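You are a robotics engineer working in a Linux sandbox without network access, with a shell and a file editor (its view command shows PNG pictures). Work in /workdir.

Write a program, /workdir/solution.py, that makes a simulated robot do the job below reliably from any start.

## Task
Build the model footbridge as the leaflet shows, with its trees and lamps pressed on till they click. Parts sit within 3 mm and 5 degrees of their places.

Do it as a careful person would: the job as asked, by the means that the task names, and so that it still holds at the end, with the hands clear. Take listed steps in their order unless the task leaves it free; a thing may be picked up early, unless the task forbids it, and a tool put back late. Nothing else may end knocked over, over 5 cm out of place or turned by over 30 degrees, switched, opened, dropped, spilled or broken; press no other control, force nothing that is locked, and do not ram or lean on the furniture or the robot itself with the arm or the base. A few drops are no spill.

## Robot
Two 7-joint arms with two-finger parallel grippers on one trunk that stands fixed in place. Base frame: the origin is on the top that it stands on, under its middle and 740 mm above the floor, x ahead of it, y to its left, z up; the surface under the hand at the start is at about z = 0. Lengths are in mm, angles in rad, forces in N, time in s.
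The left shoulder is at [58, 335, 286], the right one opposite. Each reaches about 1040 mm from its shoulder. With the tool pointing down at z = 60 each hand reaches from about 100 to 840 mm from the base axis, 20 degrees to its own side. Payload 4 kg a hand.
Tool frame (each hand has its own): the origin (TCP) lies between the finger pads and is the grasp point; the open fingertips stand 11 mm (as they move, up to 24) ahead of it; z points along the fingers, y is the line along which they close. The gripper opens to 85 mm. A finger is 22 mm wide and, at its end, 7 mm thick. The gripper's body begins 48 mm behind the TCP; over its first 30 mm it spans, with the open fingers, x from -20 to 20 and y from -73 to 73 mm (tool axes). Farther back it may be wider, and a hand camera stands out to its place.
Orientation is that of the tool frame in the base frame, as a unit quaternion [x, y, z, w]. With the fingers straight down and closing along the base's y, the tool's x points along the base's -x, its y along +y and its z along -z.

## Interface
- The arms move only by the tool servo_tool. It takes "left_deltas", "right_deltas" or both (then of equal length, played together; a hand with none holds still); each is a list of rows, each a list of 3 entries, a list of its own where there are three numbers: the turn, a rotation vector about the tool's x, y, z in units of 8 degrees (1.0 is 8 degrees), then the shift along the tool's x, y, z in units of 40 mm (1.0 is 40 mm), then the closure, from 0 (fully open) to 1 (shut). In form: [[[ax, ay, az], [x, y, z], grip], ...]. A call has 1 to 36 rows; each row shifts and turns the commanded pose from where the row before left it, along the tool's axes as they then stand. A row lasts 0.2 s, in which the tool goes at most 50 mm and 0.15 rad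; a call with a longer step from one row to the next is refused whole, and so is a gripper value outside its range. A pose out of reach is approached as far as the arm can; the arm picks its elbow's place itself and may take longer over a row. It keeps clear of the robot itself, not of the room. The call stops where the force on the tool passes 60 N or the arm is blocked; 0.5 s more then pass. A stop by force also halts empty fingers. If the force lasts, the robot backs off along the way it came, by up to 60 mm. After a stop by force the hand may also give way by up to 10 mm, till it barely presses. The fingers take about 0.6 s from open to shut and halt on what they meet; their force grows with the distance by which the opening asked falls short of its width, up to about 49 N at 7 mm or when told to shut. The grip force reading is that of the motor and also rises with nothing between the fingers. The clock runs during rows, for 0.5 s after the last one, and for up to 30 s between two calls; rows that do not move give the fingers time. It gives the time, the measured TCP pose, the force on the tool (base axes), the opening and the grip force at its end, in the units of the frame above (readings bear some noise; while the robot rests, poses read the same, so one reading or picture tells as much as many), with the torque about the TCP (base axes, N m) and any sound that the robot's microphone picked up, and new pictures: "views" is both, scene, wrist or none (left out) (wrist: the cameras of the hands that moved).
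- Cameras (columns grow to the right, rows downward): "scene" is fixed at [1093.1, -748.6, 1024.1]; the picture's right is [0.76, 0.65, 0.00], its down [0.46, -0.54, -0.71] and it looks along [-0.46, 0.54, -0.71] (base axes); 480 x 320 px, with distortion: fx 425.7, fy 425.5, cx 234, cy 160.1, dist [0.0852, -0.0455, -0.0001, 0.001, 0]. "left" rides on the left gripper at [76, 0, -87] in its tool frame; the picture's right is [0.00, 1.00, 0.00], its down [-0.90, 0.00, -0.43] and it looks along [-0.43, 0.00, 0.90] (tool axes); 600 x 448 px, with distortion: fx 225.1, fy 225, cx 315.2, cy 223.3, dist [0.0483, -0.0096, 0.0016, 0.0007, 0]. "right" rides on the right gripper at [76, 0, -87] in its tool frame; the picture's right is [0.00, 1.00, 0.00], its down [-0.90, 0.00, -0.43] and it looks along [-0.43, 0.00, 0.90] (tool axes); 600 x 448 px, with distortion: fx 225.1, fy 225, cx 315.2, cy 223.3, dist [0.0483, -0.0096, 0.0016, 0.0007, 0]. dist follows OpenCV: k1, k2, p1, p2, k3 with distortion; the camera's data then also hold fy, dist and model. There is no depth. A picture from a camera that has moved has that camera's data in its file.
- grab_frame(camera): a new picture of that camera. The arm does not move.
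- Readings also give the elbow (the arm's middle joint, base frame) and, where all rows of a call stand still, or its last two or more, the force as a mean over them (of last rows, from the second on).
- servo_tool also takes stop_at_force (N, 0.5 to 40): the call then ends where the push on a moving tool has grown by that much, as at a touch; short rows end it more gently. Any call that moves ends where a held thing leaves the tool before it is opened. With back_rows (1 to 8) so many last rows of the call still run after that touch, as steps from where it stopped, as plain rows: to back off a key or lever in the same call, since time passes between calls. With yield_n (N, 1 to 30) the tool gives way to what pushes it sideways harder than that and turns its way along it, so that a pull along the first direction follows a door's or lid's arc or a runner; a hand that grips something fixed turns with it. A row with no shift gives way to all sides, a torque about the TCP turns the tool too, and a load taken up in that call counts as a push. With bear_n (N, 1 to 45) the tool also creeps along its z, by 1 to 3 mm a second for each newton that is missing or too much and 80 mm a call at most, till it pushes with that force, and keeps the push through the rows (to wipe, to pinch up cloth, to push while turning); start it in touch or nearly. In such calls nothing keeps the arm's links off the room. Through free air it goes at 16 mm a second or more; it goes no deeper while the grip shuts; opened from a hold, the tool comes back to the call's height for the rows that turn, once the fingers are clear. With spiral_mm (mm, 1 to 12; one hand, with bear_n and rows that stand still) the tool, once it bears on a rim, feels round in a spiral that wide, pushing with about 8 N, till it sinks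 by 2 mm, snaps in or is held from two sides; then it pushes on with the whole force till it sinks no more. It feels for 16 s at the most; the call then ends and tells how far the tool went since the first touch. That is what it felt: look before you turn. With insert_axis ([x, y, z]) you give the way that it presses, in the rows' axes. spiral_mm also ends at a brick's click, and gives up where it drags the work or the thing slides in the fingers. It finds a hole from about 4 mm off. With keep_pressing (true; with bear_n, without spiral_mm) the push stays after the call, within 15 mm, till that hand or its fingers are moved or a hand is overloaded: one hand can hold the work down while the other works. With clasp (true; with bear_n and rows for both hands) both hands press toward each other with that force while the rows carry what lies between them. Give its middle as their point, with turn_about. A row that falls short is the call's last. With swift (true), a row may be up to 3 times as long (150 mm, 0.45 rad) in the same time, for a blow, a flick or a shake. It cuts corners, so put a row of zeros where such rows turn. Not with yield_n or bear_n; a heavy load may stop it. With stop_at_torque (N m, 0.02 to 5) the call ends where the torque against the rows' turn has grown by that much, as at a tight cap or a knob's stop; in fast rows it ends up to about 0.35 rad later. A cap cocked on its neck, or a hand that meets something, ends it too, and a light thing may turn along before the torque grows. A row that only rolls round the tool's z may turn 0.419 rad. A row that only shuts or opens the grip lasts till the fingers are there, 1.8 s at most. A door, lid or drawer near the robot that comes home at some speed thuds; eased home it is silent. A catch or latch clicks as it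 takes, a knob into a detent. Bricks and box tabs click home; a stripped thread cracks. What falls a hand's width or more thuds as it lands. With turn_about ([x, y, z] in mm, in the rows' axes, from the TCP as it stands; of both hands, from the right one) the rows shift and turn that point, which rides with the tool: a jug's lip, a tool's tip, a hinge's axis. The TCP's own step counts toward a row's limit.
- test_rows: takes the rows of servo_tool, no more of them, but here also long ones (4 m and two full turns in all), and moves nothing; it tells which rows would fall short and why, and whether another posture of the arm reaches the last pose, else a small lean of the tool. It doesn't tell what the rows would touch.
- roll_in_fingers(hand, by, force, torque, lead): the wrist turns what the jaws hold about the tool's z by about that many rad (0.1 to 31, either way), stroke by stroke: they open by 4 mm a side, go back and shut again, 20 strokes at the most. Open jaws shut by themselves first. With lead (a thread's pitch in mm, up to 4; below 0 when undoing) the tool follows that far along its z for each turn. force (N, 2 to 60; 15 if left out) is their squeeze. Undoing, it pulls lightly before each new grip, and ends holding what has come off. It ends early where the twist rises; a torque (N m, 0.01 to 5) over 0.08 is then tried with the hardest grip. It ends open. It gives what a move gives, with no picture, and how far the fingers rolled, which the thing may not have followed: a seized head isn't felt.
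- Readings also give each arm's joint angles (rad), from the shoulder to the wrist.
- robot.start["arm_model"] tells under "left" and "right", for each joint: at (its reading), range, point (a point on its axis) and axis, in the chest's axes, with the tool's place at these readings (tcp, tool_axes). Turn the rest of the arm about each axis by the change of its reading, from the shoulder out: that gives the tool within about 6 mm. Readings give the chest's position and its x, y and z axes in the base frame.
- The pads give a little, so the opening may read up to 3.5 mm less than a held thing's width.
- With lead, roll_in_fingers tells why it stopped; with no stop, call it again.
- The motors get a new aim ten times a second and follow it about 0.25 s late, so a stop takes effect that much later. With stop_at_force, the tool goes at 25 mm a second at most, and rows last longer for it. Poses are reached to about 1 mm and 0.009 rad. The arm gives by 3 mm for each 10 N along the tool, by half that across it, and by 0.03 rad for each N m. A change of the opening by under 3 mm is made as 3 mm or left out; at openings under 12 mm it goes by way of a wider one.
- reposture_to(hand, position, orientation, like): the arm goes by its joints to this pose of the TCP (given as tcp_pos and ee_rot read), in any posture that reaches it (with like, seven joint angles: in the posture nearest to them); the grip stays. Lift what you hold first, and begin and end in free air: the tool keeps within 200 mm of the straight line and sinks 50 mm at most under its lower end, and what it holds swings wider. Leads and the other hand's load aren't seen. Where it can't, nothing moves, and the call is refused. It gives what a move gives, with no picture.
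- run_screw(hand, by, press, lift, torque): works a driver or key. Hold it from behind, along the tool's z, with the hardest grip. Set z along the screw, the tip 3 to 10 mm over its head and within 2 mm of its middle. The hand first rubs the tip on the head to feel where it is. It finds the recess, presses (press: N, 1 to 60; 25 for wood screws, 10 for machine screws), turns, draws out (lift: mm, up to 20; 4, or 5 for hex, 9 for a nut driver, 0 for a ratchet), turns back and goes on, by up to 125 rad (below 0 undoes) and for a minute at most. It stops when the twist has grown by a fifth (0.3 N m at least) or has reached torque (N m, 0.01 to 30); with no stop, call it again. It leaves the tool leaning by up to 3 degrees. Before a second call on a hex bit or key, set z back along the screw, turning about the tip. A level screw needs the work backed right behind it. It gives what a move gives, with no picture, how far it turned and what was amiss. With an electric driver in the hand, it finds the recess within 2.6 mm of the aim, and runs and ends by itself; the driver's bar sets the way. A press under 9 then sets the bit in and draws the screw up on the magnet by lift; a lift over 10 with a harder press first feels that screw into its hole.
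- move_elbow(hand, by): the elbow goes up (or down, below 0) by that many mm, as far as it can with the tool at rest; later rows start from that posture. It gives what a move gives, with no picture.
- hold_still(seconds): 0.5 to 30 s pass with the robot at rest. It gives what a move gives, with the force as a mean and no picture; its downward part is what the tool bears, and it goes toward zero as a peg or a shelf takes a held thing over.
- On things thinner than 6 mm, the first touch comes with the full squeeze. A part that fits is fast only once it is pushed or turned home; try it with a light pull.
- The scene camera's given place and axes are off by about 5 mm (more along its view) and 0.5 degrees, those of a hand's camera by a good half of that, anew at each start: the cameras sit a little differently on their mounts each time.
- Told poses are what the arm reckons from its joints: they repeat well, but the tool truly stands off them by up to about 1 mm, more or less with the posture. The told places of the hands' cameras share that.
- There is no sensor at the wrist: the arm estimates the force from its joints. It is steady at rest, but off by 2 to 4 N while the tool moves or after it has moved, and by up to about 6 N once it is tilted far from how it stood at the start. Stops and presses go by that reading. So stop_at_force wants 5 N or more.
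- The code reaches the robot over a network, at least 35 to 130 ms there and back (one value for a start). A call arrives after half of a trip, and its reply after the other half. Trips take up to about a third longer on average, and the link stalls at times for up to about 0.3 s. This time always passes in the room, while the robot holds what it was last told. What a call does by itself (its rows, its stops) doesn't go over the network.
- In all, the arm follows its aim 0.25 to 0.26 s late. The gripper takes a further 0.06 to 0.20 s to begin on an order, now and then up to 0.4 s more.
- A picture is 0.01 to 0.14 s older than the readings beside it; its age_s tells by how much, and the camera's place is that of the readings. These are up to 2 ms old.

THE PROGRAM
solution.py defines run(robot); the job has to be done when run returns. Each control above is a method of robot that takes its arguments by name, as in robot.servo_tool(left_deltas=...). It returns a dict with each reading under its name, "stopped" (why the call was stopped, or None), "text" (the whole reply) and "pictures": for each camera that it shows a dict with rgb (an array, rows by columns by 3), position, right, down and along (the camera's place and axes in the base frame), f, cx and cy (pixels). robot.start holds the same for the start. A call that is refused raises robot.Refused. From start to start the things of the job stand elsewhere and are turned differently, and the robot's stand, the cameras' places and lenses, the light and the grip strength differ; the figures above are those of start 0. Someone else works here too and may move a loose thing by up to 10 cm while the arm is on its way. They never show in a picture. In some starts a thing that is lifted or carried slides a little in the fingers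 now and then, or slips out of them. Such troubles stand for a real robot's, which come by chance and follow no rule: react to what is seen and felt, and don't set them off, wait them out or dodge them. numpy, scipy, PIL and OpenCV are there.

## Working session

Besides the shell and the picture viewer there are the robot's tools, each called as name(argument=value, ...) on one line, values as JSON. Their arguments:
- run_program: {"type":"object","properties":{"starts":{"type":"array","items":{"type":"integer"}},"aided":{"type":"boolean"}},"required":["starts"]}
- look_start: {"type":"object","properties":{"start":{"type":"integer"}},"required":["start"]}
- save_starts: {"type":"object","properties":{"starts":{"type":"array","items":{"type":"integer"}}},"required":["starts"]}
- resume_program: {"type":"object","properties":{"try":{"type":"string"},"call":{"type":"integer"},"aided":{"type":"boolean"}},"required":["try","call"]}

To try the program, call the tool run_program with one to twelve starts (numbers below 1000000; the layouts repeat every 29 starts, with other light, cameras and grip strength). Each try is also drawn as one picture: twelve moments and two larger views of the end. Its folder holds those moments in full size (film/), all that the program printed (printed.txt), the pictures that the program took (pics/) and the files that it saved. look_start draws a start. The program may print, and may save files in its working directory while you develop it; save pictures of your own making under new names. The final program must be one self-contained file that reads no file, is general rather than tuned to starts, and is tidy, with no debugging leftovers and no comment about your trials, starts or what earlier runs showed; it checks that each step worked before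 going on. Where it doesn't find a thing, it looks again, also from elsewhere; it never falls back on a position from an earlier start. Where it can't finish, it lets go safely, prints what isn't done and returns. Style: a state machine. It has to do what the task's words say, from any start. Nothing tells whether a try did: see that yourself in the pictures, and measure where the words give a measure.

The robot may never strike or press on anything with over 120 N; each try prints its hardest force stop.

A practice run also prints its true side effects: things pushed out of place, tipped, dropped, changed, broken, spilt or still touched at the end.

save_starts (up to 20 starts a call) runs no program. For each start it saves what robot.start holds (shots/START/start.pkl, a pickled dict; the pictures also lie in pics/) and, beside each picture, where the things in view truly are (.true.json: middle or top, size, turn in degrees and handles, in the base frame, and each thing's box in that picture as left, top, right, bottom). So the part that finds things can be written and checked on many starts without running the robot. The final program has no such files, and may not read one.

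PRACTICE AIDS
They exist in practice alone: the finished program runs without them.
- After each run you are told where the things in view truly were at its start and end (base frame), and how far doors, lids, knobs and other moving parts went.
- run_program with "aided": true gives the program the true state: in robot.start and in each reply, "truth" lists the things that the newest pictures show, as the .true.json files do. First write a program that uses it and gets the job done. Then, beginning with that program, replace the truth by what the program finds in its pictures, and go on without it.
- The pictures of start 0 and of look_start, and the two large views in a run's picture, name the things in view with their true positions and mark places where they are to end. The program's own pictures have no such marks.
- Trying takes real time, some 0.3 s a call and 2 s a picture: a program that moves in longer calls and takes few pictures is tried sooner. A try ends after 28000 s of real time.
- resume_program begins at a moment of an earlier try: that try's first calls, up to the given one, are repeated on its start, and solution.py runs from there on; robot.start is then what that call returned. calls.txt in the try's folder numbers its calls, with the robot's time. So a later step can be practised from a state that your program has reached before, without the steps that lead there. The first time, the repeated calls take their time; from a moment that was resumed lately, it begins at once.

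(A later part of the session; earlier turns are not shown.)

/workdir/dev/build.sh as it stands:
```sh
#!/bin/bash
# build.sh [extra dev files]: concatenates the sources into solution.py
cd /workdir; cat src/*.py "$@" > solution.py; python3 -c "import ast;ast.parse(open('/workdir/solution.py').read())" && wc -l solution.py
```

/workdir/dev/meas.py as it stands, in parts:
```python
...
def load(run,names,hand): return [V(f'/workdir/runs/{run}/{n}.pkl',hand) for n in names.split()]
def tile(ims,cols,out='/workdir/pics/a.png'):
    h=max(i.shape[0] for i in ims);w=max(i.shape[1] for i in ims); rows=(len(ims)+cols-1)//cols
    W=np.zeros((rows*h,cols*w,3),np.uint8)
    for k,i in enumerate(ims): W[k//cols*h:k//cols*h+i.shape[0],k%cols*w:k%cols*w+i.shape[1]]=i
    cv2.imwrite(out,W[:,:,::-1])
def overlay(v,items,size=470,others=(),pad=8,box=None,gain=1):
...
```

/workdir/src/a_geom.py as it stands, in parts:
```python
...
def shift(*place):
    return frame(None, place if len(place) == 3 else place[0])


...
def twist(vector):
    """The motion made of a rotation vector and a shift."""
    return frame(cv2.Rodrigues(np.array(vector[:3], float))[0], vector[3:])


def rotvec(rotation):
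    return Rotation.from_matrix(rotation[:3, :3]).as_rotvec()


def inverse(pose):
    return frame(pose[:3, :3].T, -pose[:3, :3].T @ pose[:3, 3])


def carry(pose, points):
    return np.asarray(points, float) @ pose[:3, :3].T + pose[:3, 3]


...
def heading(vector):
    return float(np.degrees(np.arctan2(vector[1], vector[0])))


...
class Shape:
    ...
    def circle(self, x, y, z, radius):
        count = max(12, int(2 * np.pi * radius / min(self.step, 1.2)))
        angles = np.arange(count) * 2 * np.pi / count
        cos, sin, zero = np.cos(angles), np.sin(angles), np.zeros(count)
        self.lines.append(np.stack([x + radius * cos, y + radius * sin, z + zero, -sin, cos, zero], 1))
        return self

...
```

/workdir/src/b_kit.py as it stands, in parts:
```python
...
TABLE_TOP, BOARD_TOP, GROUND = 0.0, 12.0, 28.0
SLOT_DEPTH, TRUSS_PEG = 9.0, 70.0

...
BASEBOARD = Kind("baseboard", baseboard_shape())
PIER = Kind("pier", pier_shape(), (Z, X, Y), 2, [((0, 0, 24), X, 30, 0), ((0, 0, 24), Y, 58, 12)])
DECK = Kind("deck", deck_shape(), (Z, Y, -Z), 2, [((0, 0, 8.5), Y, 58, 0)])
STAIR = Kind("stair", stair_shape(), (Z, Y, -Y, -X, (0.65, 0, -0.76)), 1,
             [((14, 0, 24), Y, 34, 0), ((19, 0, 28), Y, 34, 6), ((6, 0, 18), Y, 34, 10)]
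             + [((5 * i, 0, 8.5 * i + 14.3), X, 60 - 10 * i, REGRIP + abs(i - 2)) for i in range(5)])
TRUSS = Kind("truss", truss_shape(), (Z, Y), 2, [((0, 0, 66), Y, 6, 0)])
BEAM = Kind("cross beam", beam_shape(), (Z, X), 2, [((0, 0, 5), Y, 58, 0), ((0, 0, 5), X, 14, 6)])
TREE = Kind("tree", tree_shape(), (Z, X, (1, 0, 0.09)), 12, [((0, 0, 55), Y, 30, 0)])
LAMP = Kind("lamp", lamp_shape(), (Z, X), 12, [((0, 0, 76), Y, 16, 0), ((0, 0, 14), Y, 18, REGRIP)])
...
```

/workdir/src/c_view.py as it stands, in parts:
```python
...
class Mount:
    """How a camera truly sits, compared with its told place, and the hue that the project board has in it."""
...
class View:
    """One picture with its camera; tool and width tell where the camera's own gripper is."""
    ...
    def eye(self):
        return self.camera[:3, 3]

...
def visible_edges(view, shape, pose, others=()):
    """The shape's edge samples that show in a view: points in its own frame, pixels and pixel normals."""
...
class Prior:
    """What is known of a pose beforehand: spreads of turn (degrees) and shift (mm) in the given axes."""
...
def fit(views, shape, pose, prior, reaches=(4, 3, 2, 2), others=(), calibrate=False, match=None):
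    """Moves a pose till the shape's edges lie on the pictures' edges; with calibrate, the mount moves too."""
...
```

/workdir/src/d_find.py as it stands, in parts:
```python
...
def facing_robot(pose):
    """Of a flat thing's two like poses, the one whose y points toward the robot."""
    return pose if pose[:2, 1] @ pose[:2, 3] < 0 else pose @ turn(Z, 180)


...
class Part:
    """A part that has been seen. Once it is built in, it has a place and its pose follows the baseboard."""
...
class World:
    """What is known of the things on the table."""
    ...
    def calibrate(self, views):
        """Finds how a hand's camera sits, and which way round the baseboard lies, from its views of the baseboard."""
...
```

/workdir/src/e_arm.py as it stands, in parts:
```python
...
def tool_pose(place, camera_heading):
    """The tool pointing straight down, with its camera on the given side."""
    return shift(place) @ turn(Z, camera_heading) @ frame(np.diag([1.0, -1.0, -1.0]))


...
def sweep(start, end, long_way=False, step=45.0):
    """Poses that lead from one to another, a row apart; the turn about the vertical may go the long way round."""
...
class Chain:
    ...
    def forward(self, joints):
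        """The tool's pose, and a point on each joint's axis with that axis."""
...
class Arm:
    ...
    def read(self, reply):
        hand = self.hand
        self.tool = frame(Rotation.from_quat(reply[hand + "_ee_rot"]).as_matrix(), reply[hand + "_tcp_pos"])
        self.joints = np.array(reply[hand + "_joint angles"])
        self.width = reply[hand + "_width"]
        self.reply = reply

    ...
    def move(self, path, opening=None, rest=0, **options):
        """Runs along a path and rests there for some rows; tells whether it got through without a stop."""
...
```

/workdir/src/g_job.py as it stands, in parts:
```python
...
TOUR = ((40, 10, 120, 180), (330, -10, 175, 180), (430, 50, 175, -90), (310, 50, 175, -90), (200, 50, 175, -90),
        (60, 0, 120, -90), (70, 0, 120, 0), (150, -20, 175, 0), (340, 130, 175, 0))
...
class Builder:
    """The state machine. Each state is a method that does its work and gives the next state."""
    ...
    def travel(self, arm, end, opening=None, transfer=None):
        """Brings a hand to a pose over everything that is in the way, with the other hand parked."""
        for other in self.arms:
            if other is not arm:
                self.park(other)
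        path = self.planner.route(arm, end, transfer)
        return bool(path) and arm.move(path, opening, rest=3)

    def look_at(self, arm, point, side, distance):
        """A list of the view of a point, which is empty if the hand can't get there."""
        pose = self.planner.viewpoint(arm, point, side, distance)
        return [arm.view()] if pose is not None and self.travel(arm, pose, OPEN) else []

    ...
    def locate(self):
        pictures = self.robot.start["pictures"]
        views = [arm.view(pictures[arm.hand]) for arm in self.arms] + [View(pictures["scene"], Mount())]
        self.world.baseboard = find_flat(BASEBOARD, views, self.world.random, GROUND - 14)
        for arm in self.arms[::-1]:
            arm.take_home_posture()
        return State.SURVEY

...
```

```bash
cd /workdir && cat > dev/r1.py <<'E'
import sys; A2=sys.argv[1:]; sys.argv=sys.argv[:1]
exec(open('/workdir/dev/meas.py').read())
KIND={k.name:k for k in (PIER,DECK,STAIR,TRUSS,BEAM,TREE,LAMP)}
class Run:
    def __init__(s,d):
        s.d=d if '/' in d else glob.glob('/workdir/runs/'+d+'*')[0]; D=pickle.load(open(s.d+'/snaps.pkl','rb')); s.snaps=D['snaps']; s.end=D['end']; s.start=D['start']
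    def mounts(s,ws):
        M={}
        for h,(e,hue) in ws['mounts'].items(): M[h]=Mount(); M[h].error=e.copy(); M[h].board_hue=hue
        return M
    def view(s,n,M=None):
        e=s.snaps[n]; M=M or s.mounts(s.end); pic=dict(e['pic']); pic['rgb']=cv2.imread(s.d+'/v%03d.png'%n)[:,:,::-1].copy()
        v=View(pic,M[e['hand']],e['tool'],e['width']); v.name='%d %s'%(n,e['state']); v.hand=e['hand']; v.state=e['state']; v.job=e['world']['job']; return v
    def world(s,n=None):
        ws=s.end if n is None or n>=len(s.snaps) else s.snaps[n]['world']; w=World(); w.baseboard,w.board,w.leaflet,w.extent=ws['baseboard'],ws['board'],ws['leaflet'],ws['extent']
        for k,p,pl in ws['parts']:
            w.parts.append(Part(KIND[k],p))
            if pl is not None: w.parts[-1].place=w.places[pl]; w.places[pl].part=w.parts[-1]
        return w
def eshow(T): return '%s e%s'%(T[:3,3].round(2),np.degrees(Rotation.from_matrix(T[:3,:3]).as_euler('xyz')).round(2))
def pshow(T): return '%s r%s'%(T[:3,3].round(2),np.degrees(rotvec(T)).round(2))
E
cat > /tmp/t.py <<'E'
exec(open('/workdir/dev/r1.py').read())
r=Run('007_start0')
for h in('right','left'):
    R=[]
    for n,e in enumerate(r.snaps):
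        if e['hand']==h and n>1:
            v=r.view(n); m=inverse(e['tool'])@v.told; R.append(np.r_[m[:3,3],np.degrees(rotvec(m))])
    R=np.array(R); print(h,len(R),R.mean(0),R.std(0))
E
python3 /tmp/t.py; grep -v 'joints allow a turn[^|]*$' runs/007_start0/log.txt | awk '/^CHOOSE/{n++} n>=2' | grep -E '^(SEAT|ALIGN)|plan|hold|refit|SETB|stopped|baseb' | grep -v 'text:' | sed 's/stopped in row.*/STOP/' | cut -c1-170 | head -150; grep -m1 'text:.*stopped' runs/007_start0/log.txt
```

```text
right 90 [ 76.35  -0.03 -86.78 -19.99 -20.    88.41] [0.31 0.21 0.16 0.06 0.06 0.06]
left 32 [ 76.51   0.24 -86.73 -19.98 -19.97  88.42] [0.47 0.87 0.25 0.08 0.07 0.05]
  plan pier [507. 213.  36.] left place 1 cost 26 width 58 open 76/66 lean 0/0 cam 6/-90 tcp in part [ 0.    0.   32.57]
ALIGN
  hold: from planned [-1.09 -0.38  0.71] r[-0.37 -0.21  0.07] change [-0.76 -0.62  0.98] r[-0.02 -0.19 -0.17] support 0.65
  baseboard True [455.6 -70.1  28.1] e[-0.1 -0.  90. ] support 0.77 858
  hold: from planned [-1.35 -0.77  0.92] r[-0.25 -0.16  0.15] change [-0.26 -0.39  0.21] r[0.12 0.05 0.08] support 0.67
  baseboard True [455.8 -70.1  28.1] e[-0.1 -0.  90. ] support 0.74 843
SEAT
  t165.0 l tcp[ 454.4 -176.1   61.9] w58.1 g48 F[ 0. -1.  0.] off [0.31 0.6  0.3 ] 0.19 STOP
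  baseboard True [456.2 -70.   28.2] e[-0.1 -0.1 90. ] support 0.74 1089
  refit pier [-105.3    0.5   -0.2] e[ 0.2  1.1 -0.2] support 0.59 526
  plan deck [611. -70.  20.] right place 2 cost 20 width 58 open 76/66 lean 0/0 cam -90/-90 tcp in part [ 0.    0.   22.07]
ALIGN
  hold: from planned [0.17 0.43 0.5 ] r[-0.04 -0.67 -0.03] change [0.56 0.3  0.77] r[ 0.04 -0.58  0.14] support 0.61
  baseboard True [455.  -69.8  28. ] e[-0.2 -0.1 90. ] support 0.81 636
  refit pier [105.4   0.3   0. ] e[ 0.2  0.6 -0. ] support 0.00 0
  refit pier [-105.3    0.5   -0.2] e[ 0.2  1.1 -0.2] support 0.00 0
  hold: from planned [0.31 0.38 0.99] r[-0.03 -0.53 -0.02] change [ 0.14 -0.05  0.49] r[0.01 0.14 0.01] support 0.62
  baseboard True [455.  -69.7  27.7] e[-0.  0. 90.] support 0.82 510
  refit pier [105.4   0.3   0. ] e[ 0.2  0.6 -0. ] support 0.00 0
  refit pier [-105.3    0.5   -0.2] e[ 0.2  1.1 -0.2] support 0.00 0
  hold: from planned [0.47 0.48 0.79] r[-0.08 -0.57 -0.1 ] change [ 0.16  0.1  -0.19] r[-0.05 -0.04 -0.08] support 0.62
  baseboard True [455.  -70.1  27.9] e[-0.  0. 90.] support 0.82 507
  refit pier [105.4   0.3   0. ] e[ 0.2  0.6 -0. ] support 0.00 0
  refit pier [-105.3    0.5   -0.2] e[ 0.2  1.1 -0.2] support 0.00 0
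SEAT
  t210.2 r tcp[455.9 -69.1  86.7] w56.7 g48 F[-1. -0.  2.] off [-0.1  -0.73 -0.06] 0.40 STOP
  baseboard True [455.1 -69.9  27.9] e[-0.2 -0.1 89.9] support 0.80 849
  refit deck [ 1.  -0.9 35.6] e[ 0.1 -0.5  0. ] support 0.72 1522
  plan stair [400. 365.  32.] left place 4 cost 31 width 34 open 52/42 lean 23/0 cam 45/90 tcp in part [14.    0.   41.38]
ALIGN
  hold: from planned [-0.08  1.54  0.02] r[ 0.85 -0.75  0.3 ] change [-0.16  1.45  0.47] r[ 0.98 -0.77  0.2 ] support 0.63
  baseboard True [456.2 -69.5  27.6] e[-0.1  0.1 90. ] support 0.78 594
  hold: from planned [-0.02  1.86 -0.08] r[ 1.03 -0.94  0.09] change [ 0.05  0.33 -0.1 ] r[ 0.18 -0.18 -0.21] support 0.53
  baseboard True [456.5 -69.4  27.8] e[-0.   0.1 90. ] support 0.77 525
  hold: from planned [ 0.21  1.22 -0.1 ] r[ 1.05 -1.07 -0.07] change [ 0.22 -0.65 -0.01] r[ 0.03 -0.12 -0.17] support 0.53
  baseboard True [456.1 -69.2  27.7] e[ 0.   0.1 90. ] support 0.77 516
SEAT
  t258.3 l tcp[ 455.  -212.6   69.3] w34.0 g49 F[ 1. -0. -1.] off [-0.22  0.07  0.18] 0.71 STOP
  baseboard True [456.2 -69.5  27.7] e[-0.  0. 90.] support 0.77 678
  refit stair [-157.1   -0.3    0.1] e[0.3 0.2 0.2] support 0.59 333
  plan stair [312. 221.  17.] right place [534.1 217.9  29. ] e[-90.   0. 180.] cost 93 width 20 open 38/28 lean 0/0 cam -30/90 tcp in part [ 20.   -13.34  48.3 ]
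ALIGN
  hold: from planned [ 0.    0.32 -0.35] r[ 0.06 -0.14 -1.18] change [ 0.13  0.79 -0.11] r[ 0.14 -0.28 -0.77] support 0.81
  hold: from planned [ 0.08  0.92 -0.51] r[ 0.06 -0.21 -1.17] change [ 0.08  0.61 -0.16] r[-0.01 -0.07  0.01] support 0.80
  hold: from planned [-0.17  0.5  -0.56] r[-0.01 -0.28 -1.2 ] change [-0.25 -0.43 -0.05] r[-0.07 -0.07 -0.03] support 0.77
SEAT
  t314.7 r tcp[513.9 169.7  42.5] w20.0 g49 F[0. 0. 2.] off [-0.08 -0.28  0.63] 0.33 STOP
  refit stair [287.4 -78.    1.3] e[-90.   -0.5  90. ] support 0.75 381
  plan stair [534. 192.  29.] left place [534.1 192.4  12. ] e[  0.   0. 120.] cost 124 width 40 open 58/48 lean 45/45 cam 90/30 tcp in part [ 10.  -11.8  43.1]
ALIGN
  hold: from planned [ 1.17  1.34 -0.58] r[ 0.4  -0.64 -0.18] change [ 1.27  2.37 -0.47] r[ 0.24 -0.31 -0.17] support 0.87
  hold: from planned [ 1.3   1.1  -0.39] r[ 0.52 -0.98 -0.3 ] change [ 0.13 -0.23  0.19] r[ 0.12 -0.35 -0.11] support 0.79
SEAT
  t366.0 l tcp[538.2 207.5  56. ] w40.0 g48 F[ 0. -2.  0.] off [ 0.03 -0.81  0.29] 0.48 STOP
  refit stair [262.4 -78.5 -15.7] e[ 0.4 -0.1 30.4] support 0.77 577
  plan stair [535. 193.  37.] left place 3 cost 29 width 34 open 52/42 lean 0/0 cam -60/90 tcp in part [14.    0.   41.38]
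ALIGN
  hold: from planned [-1.26  1.32  0.98] r[0.05 1.17 0.27] change [-1.39  0.89  0.06] r[-0.14  1.28  0.48] support 0.61
  baseboard True [456.2 -70.   28. ] e[ 0.  0. 90.] support 0.76 528
  hold: from planned [-1.13  1.41  0.82] r[0.2  1.57 0.26] change [ 0.12  0.09 -0.17] r[ 0.14  0.41 -0.01] support 0.60
  baseboard True [456.  -69.8  28.1] e[ 0.   0.  89.9] support 0.79 528
  hold: from planned [-0.93  1.59  0.47] r[0.31 1.86 0.32] change [ 0.19  0.19 -0.36] r[0.11 0.29 0.06] support 0.61
  baseboard True [455.9 -69.7  28.2] e[ 0.   0.  89.9] support 0.80 531
SEAT
  t411.5 l tcp[454.7  73.6  78.5] w34.0 g49 F[-0. -1.  1.] off [-0.66  0.16  8.58] 0.38 STOP
  SETBACK the stair stood on a rim
ALIGN
  hold: from planned [-1.07  1.51  0.77] r[0.45 1.33 0.35] change [-0.13 -0.09  0.3 ] r[ 0.14 -0.53  0.02] support 0.60
  baseboard True [455.9 -70.   28. ] e[ 0.   0.1 89.9] support 0.81 546
  hold: from planned [-0.79  1.77  0.8 ] r[0.54 1.41 0.34] change [0.28 0.26 0.03] r[ 0.1   0.07 -0.01] support 0.62
  baseboard True [456.1 -69.6  28.1] e[ 0.   0.  89.9] support 0.77 531
SEAT
  t425.1 l tcp[454.6  74.7  71.2] w34.0 g49 F[-0. -0.  0.] off [0.56 0.28 1.1 ] 0.40 STOP
  baseboard True [455.9 -69.9  28. ] e[ 0.  0. 90.] support 0.80 648
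  refit stair [157.6  -0.1   0.6] e[ -0.4  -0.6 179.9] support 0.79 646
  plan truss [ 505. -435.   55.] right place 5 cost 10 width 6 open 24/14 lean 0/0 cam -0/90 tcp in part [ 0.    0.   79.44]
ALIGN
  hold: from planned [-0.73  0.16 -0.95] r[-0.18  1.33 -0.03] change [-0.58  0.   -0.52] r[-0.18  1.33  0.11] support 0.69
  baseboard True [455.5 -70.   27.8] e[ 0.   0.1 90. ] support 0.81 759
  refit deck [ 1.2 -0.9 35.5] e[ 0.2 -0.2  0.1] support 0.84 710
  hold: from planned [-0.68  0.37 -1.19] r[0.2  1.34 0.03] change [ 0.05  0.2  -0.24] r[0.38 0.   0.06] support 0.66
  baseboard True [455.6 -69.8  27.9] e[ 0.   0.1 90. ] support 0.80 738
  refit deck [ 1.3 -1.  35.4] e[ 0.3 -0.1  0.1] support 0.82 836
  hold: from planned [-0.83  0.4  -1.26] r[-0.11  2.14  0.01] change [-0.13  0.04 -0.08] r[-0.31  0.8  -0.02] support 0.61
  baseboard True [455.6 -69.8  27.9] e[ 0.  0. 90.] support 0.80 705
  refit deck [ 1.5 -1.1 35.2] e[ 0.4 -0.   0. ] support 0.82 808
SEAT
  t470.2 r tcp[434.5 -67.  149.3] w5.7 g47 F[-1. -0.  2.] off [ 0.58 -0.37  1.24] 0.20 STOP
  baseboard True [455.5 -69.6  27.7] e[-0.1  0.1 89.9] support 0.80 1137
  refit truss [ 1.4 21.2 40.6] e[ 0.2 -0.8 -0.1] support 0.63 652
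  plan truss [ 505. -380.   55.] right place 6 cost 11 width 6 open 24/14 lean 0/0 cam -0/90 tcp in part [ 0.    0.   79.44]
ALIGN
  hold: from planned [-0.38  0.63 -0.  ] r[ 0.09  0.02 -0.05] change [-0.31  0.96 -0.07] r[0.2  0.25 0.03] support 0.70
  baseboard True [455.4 -69.1  28.1] e[-0.1  0.1 89.9] support 0.80 441
  refit deck [ 0.6 -1.1 35. ] e[0.4 0.4 0.1] support 0.88 378
  hold: from planned [-0.26  0.34  0.39] r[ 0.31 -0.01  0.1 ] change [ 0.12 -0.29  0.39] r[ 0.22 -0.03  0.15] support 0.73
  baseboard True [455.3 -69.4  27.9] e[-0.   0.  89.9] support 0.78 426
  refit deck [ 0.6 -1.1 35. ] e[0.3 0.5 0.2] support 0.87 380
  hold: from planned [-0.26  0.52  0.54] r[ 0.39 -0.17  0.06] change [0.   0.18 0.16] r[ 0.08 -0.16 -0.03] support 0.73
  baseboard True [455.4 -69.3  28.1] e[-0.   0.1 89.9] support 0.80 414
  refit deck [ 0.7 -1.1 34.9] e[0.2 0.7 0.2] support 0.87 394
SEAT
  baseboard True [455.5 -69.8  27.8] e[-0.1  0.  89.9] support 0.80 975
  refit truss [  1.7 -23.   41.1] e[ 0.6 -0.5 -0.1] support 0.71 1098
  plan cross beam [ 532. -298.   17.] right place 9 cost 39 width 58 open 76/66 lean 0/0 cam 94/91 tcp in part [ 0.    0.   21.57]
ALIGN
  hold: from planned [-1.05  0.32  0.79] r[-0.34  1.1  -0.11] change [-1.77  0.04  0.57] r[ 0.14  1.11 -0.24] support 0.80
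  baseboard True [455.4 -69.4  27.7] e[-0.  0. 90.] support 0.80 612
  refit truss [ 1.4 21.  40.6] e[-0.1 -0.6 -0.2] support 0.62 1202
  refit truss [  1.6 -23.3  41.1] e[ 0.2 -0.3 -0. ] support 0.63 1290
  hold: from planned [-0.11  0.14  0.96] r[-0.66 -2.21  0.25] change [ 0.98 -0.18  0.23] r[-0.32 -3.3   0.37] support 0.81
  baseboard True [455.3 -69.2  27.7] e[-0.   0.1 90. ] support 0.81 567
  refit truss [ 1.2 21.  40.6] e[-0.1 -0.5 -0.1] support 0.61 1194
  refit truss [  1.2 -23.3  41.1] e[ 0.1 -0.  -0.1] support 0.66 1242
  hold: from planned [-0.39  0.48  1.  ] r[-0.55 -2.61 -0.01] change [-0.27  0.34  0.04] r[ 0.12 -0.4  -0.26] support 0.73
  baseboard True [455.7 -69.6  27.9] e[-0.   0.1 90. ] support 0.80 741
  refit truss [ 1.2 21.  40.6] e[-0.  -0.3 -0.1] support 0.62 1158
  refit truss [  1.2 -23.3  41.1] e[ 0.1  0.1 -0.1] support 0.65 1198
SEAT
  t558.7 r tcp[ 456.9 -138.7  165.8] w58.1 g48 F[-1.  0.  2.] off [-0.79 -0.69 -2.87] 0.21 STOP
  baseboard True [455.4 -69.7  27.8] e[-0.1  0.1 89.9] support 0.80 1071
  refit cross beam [-68.7  -1.2 116. ] e[-0.2  2.2  0.5] support 0.79 229
  plan cross beam [ 456. -138.  148.] right place 9 cost 11 width 58 open 76/66 lean 2/0 cam -90/-89 tcp in part [ 0.    0.   13.57]
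ALIGN
  hold: from planned [-0.66  0.24  0.2 ] r[-0.12  4.33  0.13] change [-0.91  0.31  0.24] r[-0.09  4.08  0.25] support 0.86
  baseboard True [455.3 -69.5  28. ] e[-0.1 -0.  90. ] support 0.76 1299
  refit truss [ 1.3 21.1 40.6] e[-0.  -0.2 -0.1] support 0.60 1466
  refit truss [  1.3 -23.1  41.1] e[ 0.1 -0.   0. ] support 0.57 1446
  hold: from planned [-0.92  0.23  0.14] r[-0.05  4.81  0.21] change [-0.26 -0.01 -0.07] r[0.07 0.48 0.07] support 0.82
  baseboard True [455.7 -69.8  28. ] e[-0.1 -0.1 89.9] support 0.77 1218
  refit truss [ 1.5 21.2 40.8] e[-0.1 -0.  -0.1] support 0.63 1450
  refit truss [  1.5 -23.1  41.1] e[-0.1  0.  -0. ] support 0.58 1436
  hold: from planned [-0.57  0.29  0.32] r[0.11 4.98 0.18] change [0.35 0.07 0.18] r[ 0.16  0.16 -0.03] support 0.81
  baseboard True [455.5 -69.7  27.7] e[-0.1 -0.  90. ] support 0.78 1215
  refit truss [ 1.5 21.1 40.8] e[-0.1 -0.  -0.1] support 0.62 1456
  refit truss [  1.4 -23.1  41.1] e[-0.   0.2 -0. ] support 0.59 1448
SEAT
  t601.3 r tcp[ 457.3 -137.9  157.3] w58.1 g48 F[-1. -1.  1.] off [ 0.88 -1.02 -2.23] 0.31 STOP
  baseboard True [455.3 -69.6  27.8] e[-0.1 -0.1 90. ] support 0.78 1515
  refit cross beam [-68.1  -1.5 115.9] e[-0.  -1.7 -0.1] support 0.82 222
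  plan cross beam [ 456. -138.  148.] right place 9 cost 10 width 58 open 76/66 lean 2/0 cam -90/-90 tcp in part [ 0.    0.   13.57]
ALIGN
  hold: from planned [-1.26  0.23  0.99] r[ 0.14  3.68 -0.02] change [-1.48  0.1   0.73] r[0.1  3.6  0.15] support 0.84
  baseboard True [455.5 -69.5  27.7] e[-0.1 -0.1 90. ] support 0.75 1305
  refit truss [ 1.4 21.2 40.8] e[-0.1 -0.1 -0.1] support 0.59 1460
  refit truss [  1.4 -23.1  41.1] e[-0.   0.1 -0. ] support 0.58 1446
  hold: from planned [-1.27  0.36  1.16] r[0.41 4.18 0.01] change [-0.01  0.13  0.16] r[0.26 0.49 0.02] support 0.82
  baseboard True [455.4 -69.6  27.8] e[-0.1 -0.1 90. ] support 0.77 1239
  refit truss [ 1.6 21.1 40.9] e[-0.1 -0.1 -0.1] support 0.62 1452
  refit truss [  1.5 -23.1  41.1] e[-0.1  0.1  0. ] support 0.59 1426
     text: left joints allow a turn about the tool's z of: [6.109, -1.745] | stopped in row 12 (left hand): the force on the tool changed by as much as was asked; the commanded pose now lies on the row's line, as far along as the tool got
```

```bash
cd /workdir && grep -v 'joints allow a turn[^|]*$' runs/007_start0/log.txt | awk '/^CHOOSE/{n++} n>=13' | grep -E 'plan|hold|refit cross|SETB|stopped|view' | grep -v 'text:' | sed 's/stopped in row.*/STOP/' | cut -c1-150 | tail -48
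```

```text
  hold: from planned [-0.95 -0.03  0.22] r[-0.49  1.38  0.12] change [-0.72  0.15  0.48] r[-0.23  1.41  0.05] support 0.74
  view 106 right
  hold: from planned [-0.11  0.25  0.64] r[-0.64 -2.51  0.  ] change [0.86 0.28 0.48] r[-0.15 -3.89 -0.1 ] support 0.79
  view 107 right
  hold: from planned [0.02 0.34 0.72] r[-0.74 -3.88 -0.18] change [0.14 0.09 0.09] r[-0.1  -1.37 -0.18] support 0.79
  view 108 right
  refit cross beam [ -0.2  -1.7 116. ] e[  0.1  -2.7 179.4] support 0.80 226
  plan cross beam [457. -70. 148.] right place 7 cost 11 width 58 open 76/66 lean 3/0 cam 89/90 tcp in part [ 0.    0.   13.57]
  view 109 right
  view 110 right
  hold: from planned [-1.25  0.48  0.14] r[-0.04  4.94  0.28] change [-1.34  0.09  0.83] r[-0.    5.07 -0.09] support 0.81
  view 111 right
  hold: from planned [-0.57  0.27  0.64] r[-0.01  0.84  0.34] change [ 0.68 -0.21  0.59] r[ 0.04 -4.09  0.06] support 0.78
  view 112 right
  hold: from planned [-1.11  0.15  1.27] r[ 0.07 -0.13  0.18] change [-0.52 -0.12  0.63] r[ 0.09 -0.97 -0.16] support 0.78
  t905.5 r tcp[456.6 -69.  165.7] w58.1 g48 F[-1. -1.  1.] off [-0.2  -0.28  5.01] 0.27 STOP
  view 113 right
  refit cross beam [  1.3  -1.5 116.1] e[ -0.   -2.7 179.9] support 0.80 227
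  plan cross beam [457. -68. 149.] right place 7 cost 11 width 58 open 76/66 lean 3/0 cam 90/90 tcp in part [ 0.    0.   13.57]
  view 114 right
  view 115 right
  hold: from planned [-2.05  0.1   0.96] r[-0.16  5.6  -0.22] change [-1.92  0.03  0.61] r[-0.07  5.67 -0.05] support 0.84
  view 116 right
  hold: from planned [-1.8   0.36  1.02] r[-0.21  2.37 -0.11] change [0.3  0.26 0.18] r[-0.05 -3.23  0.12] support 0.76
  view 117 right
  hold: from planned [-2.04  0.5   1.21] r[-0.24  1.9  -0.11] change [-0.23  0.15  0.2 ] r[-0.04 -0.47  0.  ] support 0.77
  t945.6 r tcp[456.5 -65.8 166.2] w58.1 g48 F[-1. -0.  2.] off [ 0.24 -0.42  5.6 ] 0.31 STOP
  t949.0 r tcp[456.4 -65.7 165.8] w58.1 g48 F[-0. -0.  1.] off [ 0.34 -0.36  5.2 ] 0.28 STOP
  SETBACK the cross beam stood on a rim
  view 118 right
  hold: from planned [-2.4  0.5  1.2] r[-0.02  4.46 -0.4 ] change [-0.42 -0.01 -0.1 ] r[ 0.22  2.56 -0.3 ] support 0.81
  view 119 right
  hold: from planned [-2.2   0.57  1.19] r[-0.12  3.23 -0.24] change [0.23 0.08 0.04] r[-0.1  -1.22  0.16] support 0.78
  view 120 right
  hold: from planned [-2.79  0.54  1.21] r[-0.12  3.78 -0.2 ] change [-0.59 -0.03 -0.  ] r[-0.    0.55  0.05] support 0.78
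  t967.5 r tcp[456.  -65.  165.7] w58.1 g49 F[-0.  1.  1.] off [ 0.39 -0.13  5.25] 0.33 STOP
  t970.6 r tcp[456.9 -64.2 165.8] w58.1 g48 F[-1. -0.  3.] off [ 1.2  -1.04  5.35] 0.32 STOP
  SETBACK the cross beam stood on a rim
  view 121 right
  hold: from planned [-2.48  0.33  1.02] r[ 0.02  4.82 -0.43] change [ 0.28 -0.22 -0.24] r[ 0.13  1.04 -0.24] support 0.79
  view 122 right
  hold: from planned [-1.85  0.36  1.27] r[ 0.01  1.48 -0.55] change [0.69 0.03 0.4 ] r[-0.02 -3.34 -0.12] support 0.79
  view 123 right
  hold: from planned [-2.27  0.34  1.35] r[-0.08  4.33 -0.5 ] change [-0.49 -0.02 -0.01] r[-0.08  2.85  0.06] support 0.82
  t990.2 r tcp[456.2 -64.9 165.7] w58.1 g49 F[-1. -0.  2.] off [ 0.49 -0.1   5.26] 0.38 STOP
  t993.5 r tcp[456.7 -65.2 165.3] w58.1 g48 F[-1. -0.  1.] off [ 0.19 -0.64  4.86] 0.42 STOP
  SETBACK the cross beam stood on a rim
  t996.3 r tcp[455.4 -65.7 165.6] w58.1 g49 F[-0.  0.  2.] STOP
```

```bash
cd /workdir && cat > dev/r2.py <<'E'
exec(open('/workdir/dev/r1.py').read())
# r2.py run size n n n ... : the held (or target) part and the parts near it, as known after each view
r=Run(A2[0]); size=int(A2[1]); ims=[]
for a in A2[2:]:
    n=int(a.rstrip('f')); v=r.view(n); w=r.world(n+1); j=v.job; j2=(r.snaps[n+1]['world'] if n+1<len(r.snaps) else r.end)['job']
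    if a.endswith('f') or not j:
        ims.append(overlay(v,[(p.kind.shape,p.pose) for p in w.parts]+[(BASEBOARD.shape,w.baseboard)],size,box=(300,224,300))); continue
    k=KIND[j['kind']]
    pose=v.tool@j2['held'] if v.state=='align' else (r.world(n).parts[j['index']].pose if v.state=='approach' or j['index']>=len(w.parts) else w.parts[j['index']].pose)
    u=visible_edges(v,k.shape,pose)[1]
    if len(u)==0: u=np.array([[0,0],[600,448]])
    c=(u.min(0)+u.max(0))/2; rad=(u.max(0)-u.min(0)).max()/2+18
    others=[(p.kind.shape,p.pose) for i,p in enumerate(w.parts) if i!=j['index']]+[(BASEBOARD.shape,w.baseboard)]
    im=overlay(v,[(k.shape,pose)],size,box=(*c,rad),gain=1.1)
    sc=size/(2*rad)
    for s,T in others:
        for p in (visible_edges(v,s,T,[(k.shape,pose)])[1]-c)*sc+size/2:
            if abs(p).max()<5000: cv2.circle(im,tuple(np.round(p*16).astype(int)),12,(255,0,255),-1,cv2.LINE_AA,4)
    ims.append(im)
tile(ims,min(len(ims),1800//size))
E
python3 dev/r2.py 007_start0 600 105 107 108 117 121 123
```

```text
(no output)
```

View /workdir/pics/a.png

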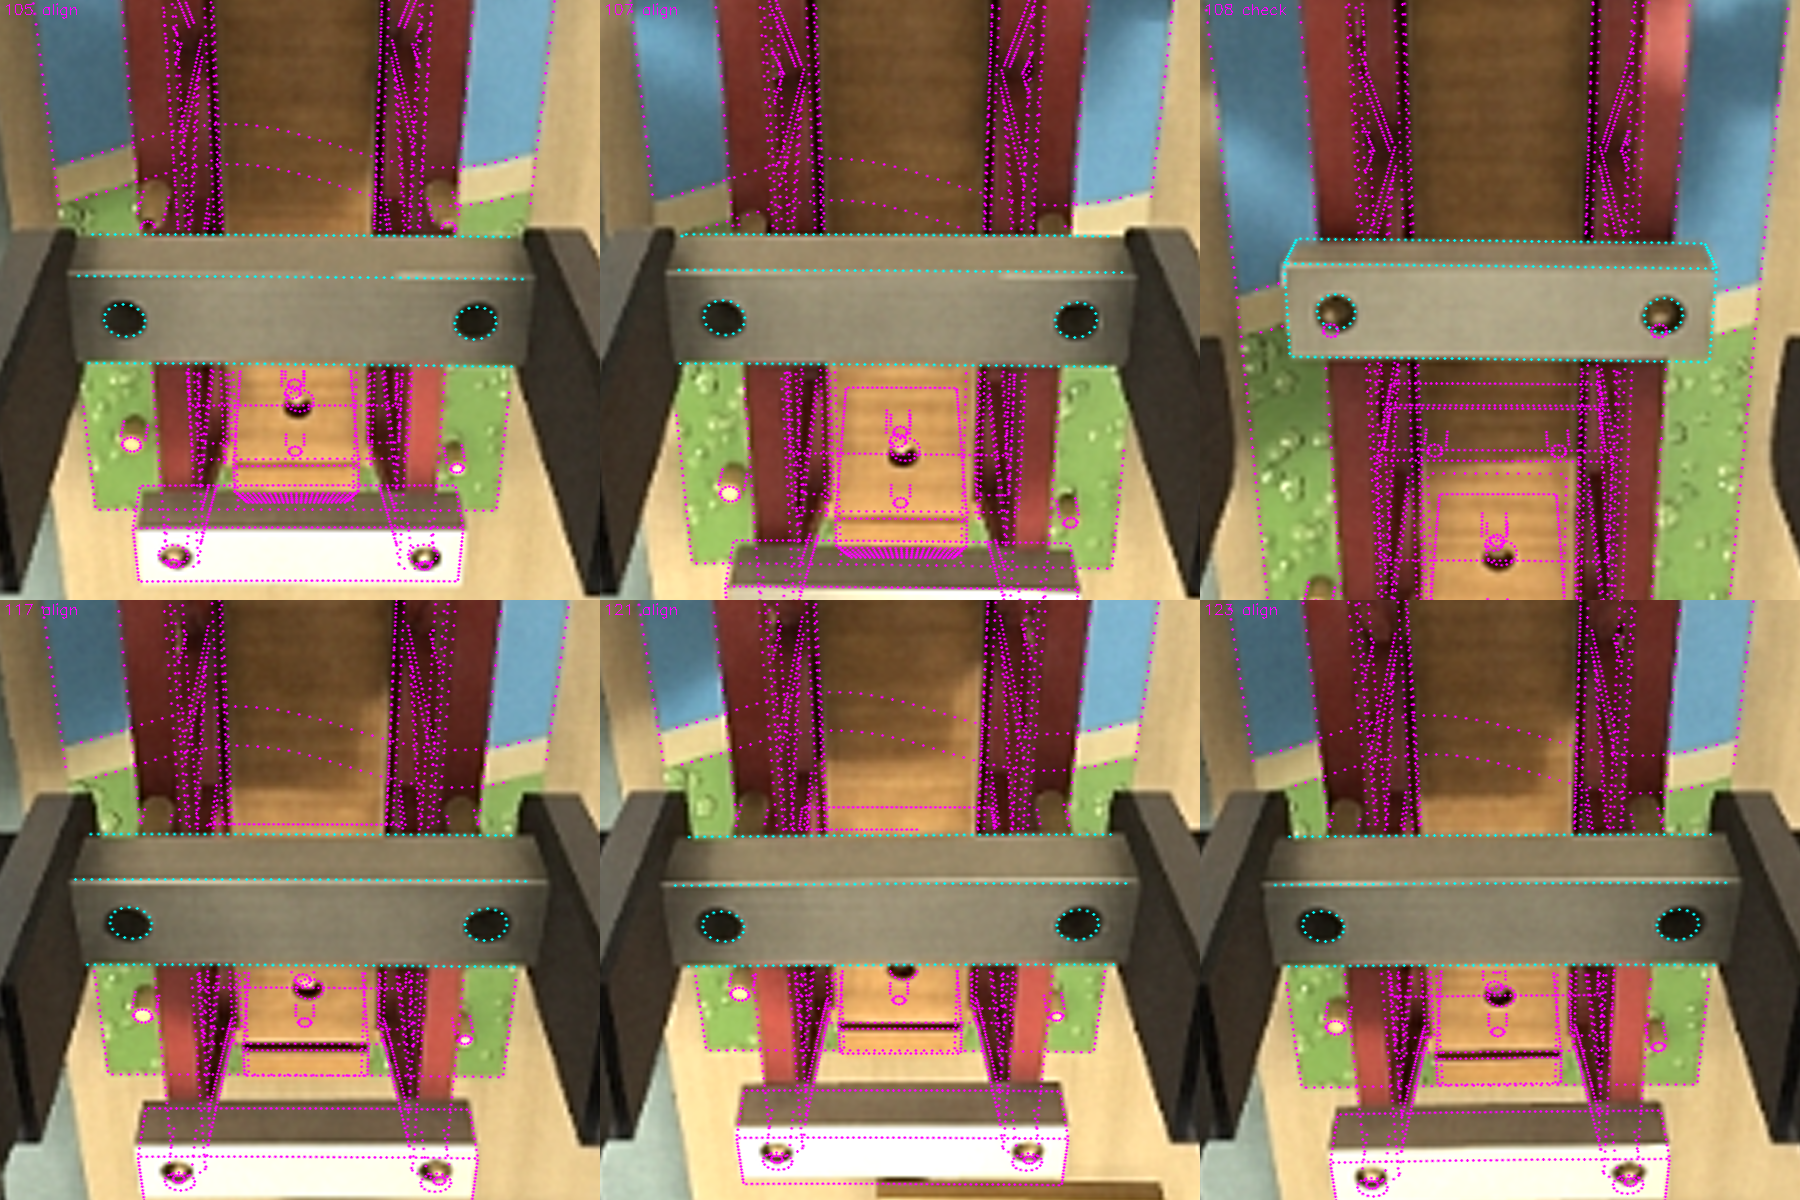

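```bash
cd /workdir && sed -i 's/SLOT_DEPTH, TRUSS_PEG = 9.0, 70.0/SLOT_DEPTH, TRUSS_PEG = 11.0, 70.0/' src/b_kit.py && cat > dev/e4.py <<'E'

import pickle
def run(robot):
    b=Builder(robot); b.locate(); w=b.world; rng=np.random.default_rng(1); out=[]
    for arm in b.arms:
        bench=facing_robot(w.baseboard)
        views=[v for along,away,d,side in (TOUR[0],TOUR[5],TOUR[6]) for v in b.look_at(arm,carry(bench,(along*arm.side,-away,0)),heading(-bench[:3,1])+side*arm.side,d)]
        w.calibrate(views)
        b.travel(arm,tool_pose(carry(bench,(60*arm.side,0,70)),heading(-bench[:3,1])+90*arm.side))
        cmd=np.eye(4)
        for i in range(16):
            d=np.eye(4) if i in(0,1,8) else twist(np.r_[np.radians(rng.normal(size=3)*0.3)*(i>8),rng.normal(size=3)*(0.4 if i%2 else 1.5)])
            if i==15: d=shift(0,0,15)
            arm.move(sweep(arm.tool,arm.tool@d) if i==15 else [arm.tool@d],rest=2); cmd=cmd@d
            v=arm.view(); P=fit([v],BASEBOARD.shape,w.baseboard,Prior(w.baseboard,2,5),(5,3,2,2,2))
            out.append(dict(hand=arm.hand,cmd=cmd,tool=arm.tool,told=v.told,fk=arm.chain.forward(arm.joints)[0],seen=w.baseboard@inverse(P)@v.told,t=arm.reply['t']))
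    pickle.dump(out,open('out.pkl','wb'))
E
dev/build.sh dev/e4.py
```

```text
1749 solution.py
```

run_program(starts=[1])

```text
start 1: the program ran to its end; ended at 90 s after 81 calls; force stops 0; side effects: none; picture: runs/008_start1/film.png
truly, at the start (base frame, mm): bridge baseboard middle [405.0, -120.0, 25.0], turned 90.0 degrees; bridge deck middle [564.0, -92.0, 20.0], turned -89.0 degrees; bridge pier middle [464.0, 152.0, 36.0], turned -78.0 degrees; bridge stair middle [550.0, 320.0, 26.0], turned -68.0 degrees; bridge truss middle [455.0, -430.0, 55.0], turned -180.0 degrees; bridge pier middle [496.0, 242.0, 36.0], turned 2.0 degrees; bridge stair middle [347.0, 230.0, 38.0], turned 107.0 degrees; bridge truss middle [455.0, -485.0, 55.0], turned -180.0 degrees; cross beam middle [600.0, -345.0, 17.0], turned -178.0 degrees; cross beam middle [500.0, -236.0, 17.0], turned 6.0 degrees; cross beam middle [346.0, -376.0, 17.0], turned -42.0 degrees; model street lamp middle [575.0, 55.0, 54.0], turned 90.0 degrees; model tree middle [419.0, 212.0, 27.0], turned -138.0 degrees; model street lamp middle [575.0, 110.0, 54.0], turned 90.0 degrees; model tree middle [414.0, 409.0, 15.0], turned 106.0 degrees; bridge leaflet middle [177.0, -40.0, 133.0], turned 91.0 degrees
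truly, at the end (base frame, mm): bridge baseboard middle [405.0, -120.0, 25.0], turned 90.0 degrees; bridge deck middle [564.0, -92.0, 20.0], turned -89.0 degrees; bridge pier middle [464.0, 152.0, 36.0], turned -78.0 degrees; bridge stair middle [550.0, 320.0, 26.0], turned -68.0 degrees; bridge truss middle [455.0, -430.0, 55.0], turned -180.0 degrees; bridge pier middle [496.0, 242.0, 36.0], turned 2.0 degrees; bridge stair middle [347.0, 230.0, 38.0], turned 107.0 degrees; bridge truss middle [455.0, -485.0, 55.0], turned -180.0 degrees; cross beam middle [600.0, -345.0, 17.0], turned -178.0 degrees; cross beam middle [500.0, -236.0, 17.0], turned 6.0 degrees; cross beam middle [346.0, -376.0, 17.0], turned -42.0 degrees; model street lamp middle [575.0, 55.0, 54.0], turned 90.0 degrees; model tree middle [419.0, 212.0, 27.0], turned -138.0 degrees; model street lamp middle [575.0, 110.0, 54.0], turned 90.0 degrees; model tree middle [414.0, 409.0, 15.0], turned 106.0 degrees; bridge project board middle [475.0, -120.0, 11.0], turned 90.0 degrees
```

```bash
cd /workdir && cat > /tmp/t.py <<'E'
exec(open('/workdir/dev/r1.py').read())
O=pickle.load(open('runs/008_start1/out.pkl','rb'))
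def vec(T): return np.r_[T[:3,3],np.degrees(rotvec(T))]
for h in('right','left'):
    o=[e for e in O if e['hand']==h]
    M=np.mean([vec(inverse(e['tool'])@e['told']) for e in o],0); Mt=twist(np.r_[np.radians(M[3:]),M[:3]])
    print(h,M)
    S={k:np.array([vec(inverse(e['cmd'])@inverse(f(o[0]))@f(e)) for e in o]) for k,f in dict(tool=lambda e:e['tool'],told=lambda e:e['told']@inverse(Mt),fk=lambda e:e['fk'],seen=lambda e:e['seen']@inverse(Mt)).items()}
    for k in S: S[k]-=S[k].mean(0); print(k,'vs cmd',S[k].std(0))
    for a,b in itertools.combinations(S,2): print(a,b,(S[a]-S[b]).std(0))
    for i,e in enumerate(o): print(vec(e['cmd'])[:3],S['tool'][i,:3],S['told'][i,:3],S['seen'][i,:3])
E
python3 /tmp/t.py
```

```text
right [ 76.19   0.38 -86.89 -19.98 -19.96  88.38]
tool vs cmd [0.27 0.2  0.3  0.15 0.1  0.08]
told vs cmd [0.3  0.23 0.27 0.12 0.09 0.06]
fk vs cmd [0.35 0.23 0.24 0.12 0.09 0.05]
seen vs cmd [0.26 0.18 0.3  0.13 0.1  0.06]
tool told [0.15 0.1  0.14 0.04 0.03 0.04]
tool fk [0.22 0.29 0.19 0.05 0.05 0.07]
tool seen [0.1  0.09 0.07 0.04 0.03 0.04]
told fk [0.2  0.35 0.17 0.04 0.04 0.06]
told seen [0.11 0.09 0.11 0.03 0.02 0.01]
fk seen [0.21 0.3  0.2  0.04 0.04 0.06]
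[0. 0. 0.] [-0.08  0.03 -0.35] [ 0.06 -0.13 -0.14] [ 0.11 -0.13 -0.23]
[0. 0. 0.] [-0.08  0.03 -0.35] [ 0.06 -0.12 -0.14] [ 0.11 -0.15 -0.26]
[-1.95  1.36  0.67] [0.48 0.16 0.18] [0.34 0.16 0.22] [0.35 0.12 0.16]
[-1.84  1.37  0.89] [ 0.26  0.15 -0.14] [ 0.11  0.13 -0.11] [ 0.22  0.05 -0.12]
[-0.94  1.43  0.45] [-0.64  0.09  0.3 ] [-0.79  0.07  0.33] [-0.68  0.02  0.33]
[-1.05  1.95  0.85] [ 0.37 -0.22 -0.1 ] [ 0.3  -0.16  0.  ] [ 0.31 -0.14 -0.11]
[-1.68  2.27  1.18] [-0.3   0.05 -0.43] [-0.16  0.15 -0.32] [-0.24  0.03 -0.39]
[-0.87  2.53  1.44] [-0.12  0.2   0.41] [-0.17  0.26  0.23] [-0.23  0.19  0.43]
[-0.87  2.53  1.44] [-0.12  0.1   0.41] [-0.17  0.26  0.23] [-0.26  0.17  0.41]
[-0.82  2.03  1.17] [ 0.05 -0.21  0.38] [ 0.4  -0.15  0.38] [ 0.14 -0.19  0.35]
[-0.67  2.09  0.41] [-0.1  -0.36  0.14] [ 0.03 -0.34  0.03] [-0.02 -0.29  0.13]
[-1.    2.38  0.21] [-0.08  0.44  0.25] [-0.06  0.52  0.32] [-0.03  0.47  0.33]
[-1.02  0.51 -0.27] [ 0.05  0.02 -0.09] [-0.28  0.02  0.  ] [-0.08  0.14 -0.22]
[-1.46  0.58 -0.46] [ 0.39 -0.16  0.1 ] [ 0.42 -0.1  -0.14] [ 0.36 -0.08 -0.04]
[-1.08  2.42 -0.89] [ 0.09 -0.2  -0.46] [ 0.14 -0.24 -0.65] [ 0.03 -0.07 -0.54]
[-1.21  2.33 14.11] [-0.17 -0.11 -0.26] [-0.22 -0.34 -0.24] [-0.11 -0.17 -0.23]
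left [ 77.71   0.01 -86.62 -19.97 -20.05  88.43]
tool vs cmd [0.23 0.2  0.29 0.15 0.09 0.11]
told vs cmd [0.3  0.19 0.29 0.15 0.08 0.09]
fk vs cmd [0.37 0.38 0.46 0.15 0.1  0.13]
seen vs cmd [0.25 0.2  0.29 0.16 0.08 0.09]
tool told [0.15 0.12 0.1  0.05 0.04 0.02]
tool fk [0.37 0.4  0.44 0.06 0.06 0.07]
tool seen [0.07 0.06 0.07 0.06 0.03 0.03]
told fk [0.4  0.42 0.45 0.04 0.06 0.07]
told seen [0.1  0.12 0.09 0.02 0.01 0.01]
fk seen [0.39 0.39 0.41 0.05 0.06 0.07]
[0. 0. 0.] [ 0.46 -0.19 -0.5 ] [ 0.43  0.01 -0.5 ] [ 0.41 -0.18 -0.45]
[0. 0. 0.] [ 0.46 -0.09 -0.5 ] [ 0.43  0.01 -0.4 ] [ 0.43 -0.14 -0.43]
[ 0.29 -2.45 -1.79] [-0.12 -0.04  0.31] [0.13 0.06 0.08] [-0.07  0.05  0.31]
[ 0.29 -2.27 -1.61] [-0.12 -0.22  0.22] [ 0.13 -0.22 -0.  ] [-0.06 -0.16  0.2 ]
[-0.1  -0.68 -4.98] [-0.13 -0.22  0.39] [-0.24 -0.05  0.5 ] [-0.19 -0.18  0.47]
[ 0.03 -0.94 -4.64] [-0.27  0.04 -0.06] [-0.48  0.22  0.05] [-0.34  0.16  0.07]
[ 0.61 -2.26 -6.91] [-0.13  0.05  0.02] [-0.16 -0.1   0.02] [-0.12  0.07  0.04]
[ 0.67 -2.34 -6.57] [-0.09  0.12 -0.22] [-0.2  -0.02 -0.21] [-0.14  0.14 -0.2 ]
[ 0.67 -2.34 -6.57] [-0.09  0.12 -0.22] [-0.21 -0.02 -0.22] [-0.16  0.11 -0.23]
[ 0.85 -2.75 -6.3 ] [ 0.02  0.14 -0.28] [-0.11 -0.01 -0.29] [-0.09  0.19 -0.33]
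[ 1.79  1.07 -7.8 ] [-0.12  0.02  0.4 ] [-0.04 -0.01  0.37] [-0.09 -0.05  0.33]
[ 1.59  0.93 -7.59] [0.08 0.05 0.19] [0.16 0.11 0.26] [ 0.08 -0.    0.14]
[ 0.32  0.48 -9.02] [ 0.24  0.29 -0.08] [ 0.25  0.24 -0.06] [ 0.33  0.32 -0.15]
[ 0.9   0.45 -9.04] [-0.24  0.31 -0.15] [-0.2   0.26 -0.23] [-0.11  0.19 -0.29]
[  1.57   0.85 -10.78] [0.3  0.12 0.28] [0.54 0.08 0.39] [0.43 0.03 0.29]
[1.39 0.82 4.22] [-0.23 -0.5   0.19] [-0.45 -0.56  0.23] [-0.31 -0.54  0.25]
```

```bash
cd /workdir && python3 - <<'E'
import pickle
D=pickle.load(open('runs/007_start0/snaps.pkl','rb'))
print(' '.join('%d:%s/%s'%(i,e['state'][:2],e['world']['job']['kind'][:3] if e['world']['job'] else '') for i,e in enumerate(D['snaps']) if i>18 and i<70))
E
python3 dev/r2.py 007_start0 600 21 22 29 31 34 36
```

```text
19:ap/pie 20:al/pie 21:al/pie 22:ch/pie 23:ap/pie 24:al/pie 25:al/pie 26:ch/pie 27:ap/dec 28:al/dec 29:al/dec 30:al/dec 31:ch/dec 32:ap/sta 33:al/sta 34:al/sta 35:al/sta 36:ch/sta 37:ap/sta 38:al/sta 39:al/sta 40:al/sta 41:ch/sta 42:ap/sta 43:al/sta 44:al/sta 45:ch/sta 46:ap/sta 47:al/sta 48:al/sta 49:al/sta 50:al/sta 51:al/sta 52:ch/sta 53:ap/tru 54:al/tru 55:al/tru 56:al/tru 57:ch/tru 58:ap/tru 59:al/tru 60:al/tru 61:al/tru 62:ch/tru 63:ap/cro 64:al/cro 65:al/cro 66:al/cro 67:ch/cro 68:ap/cro 69:al/cro
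```

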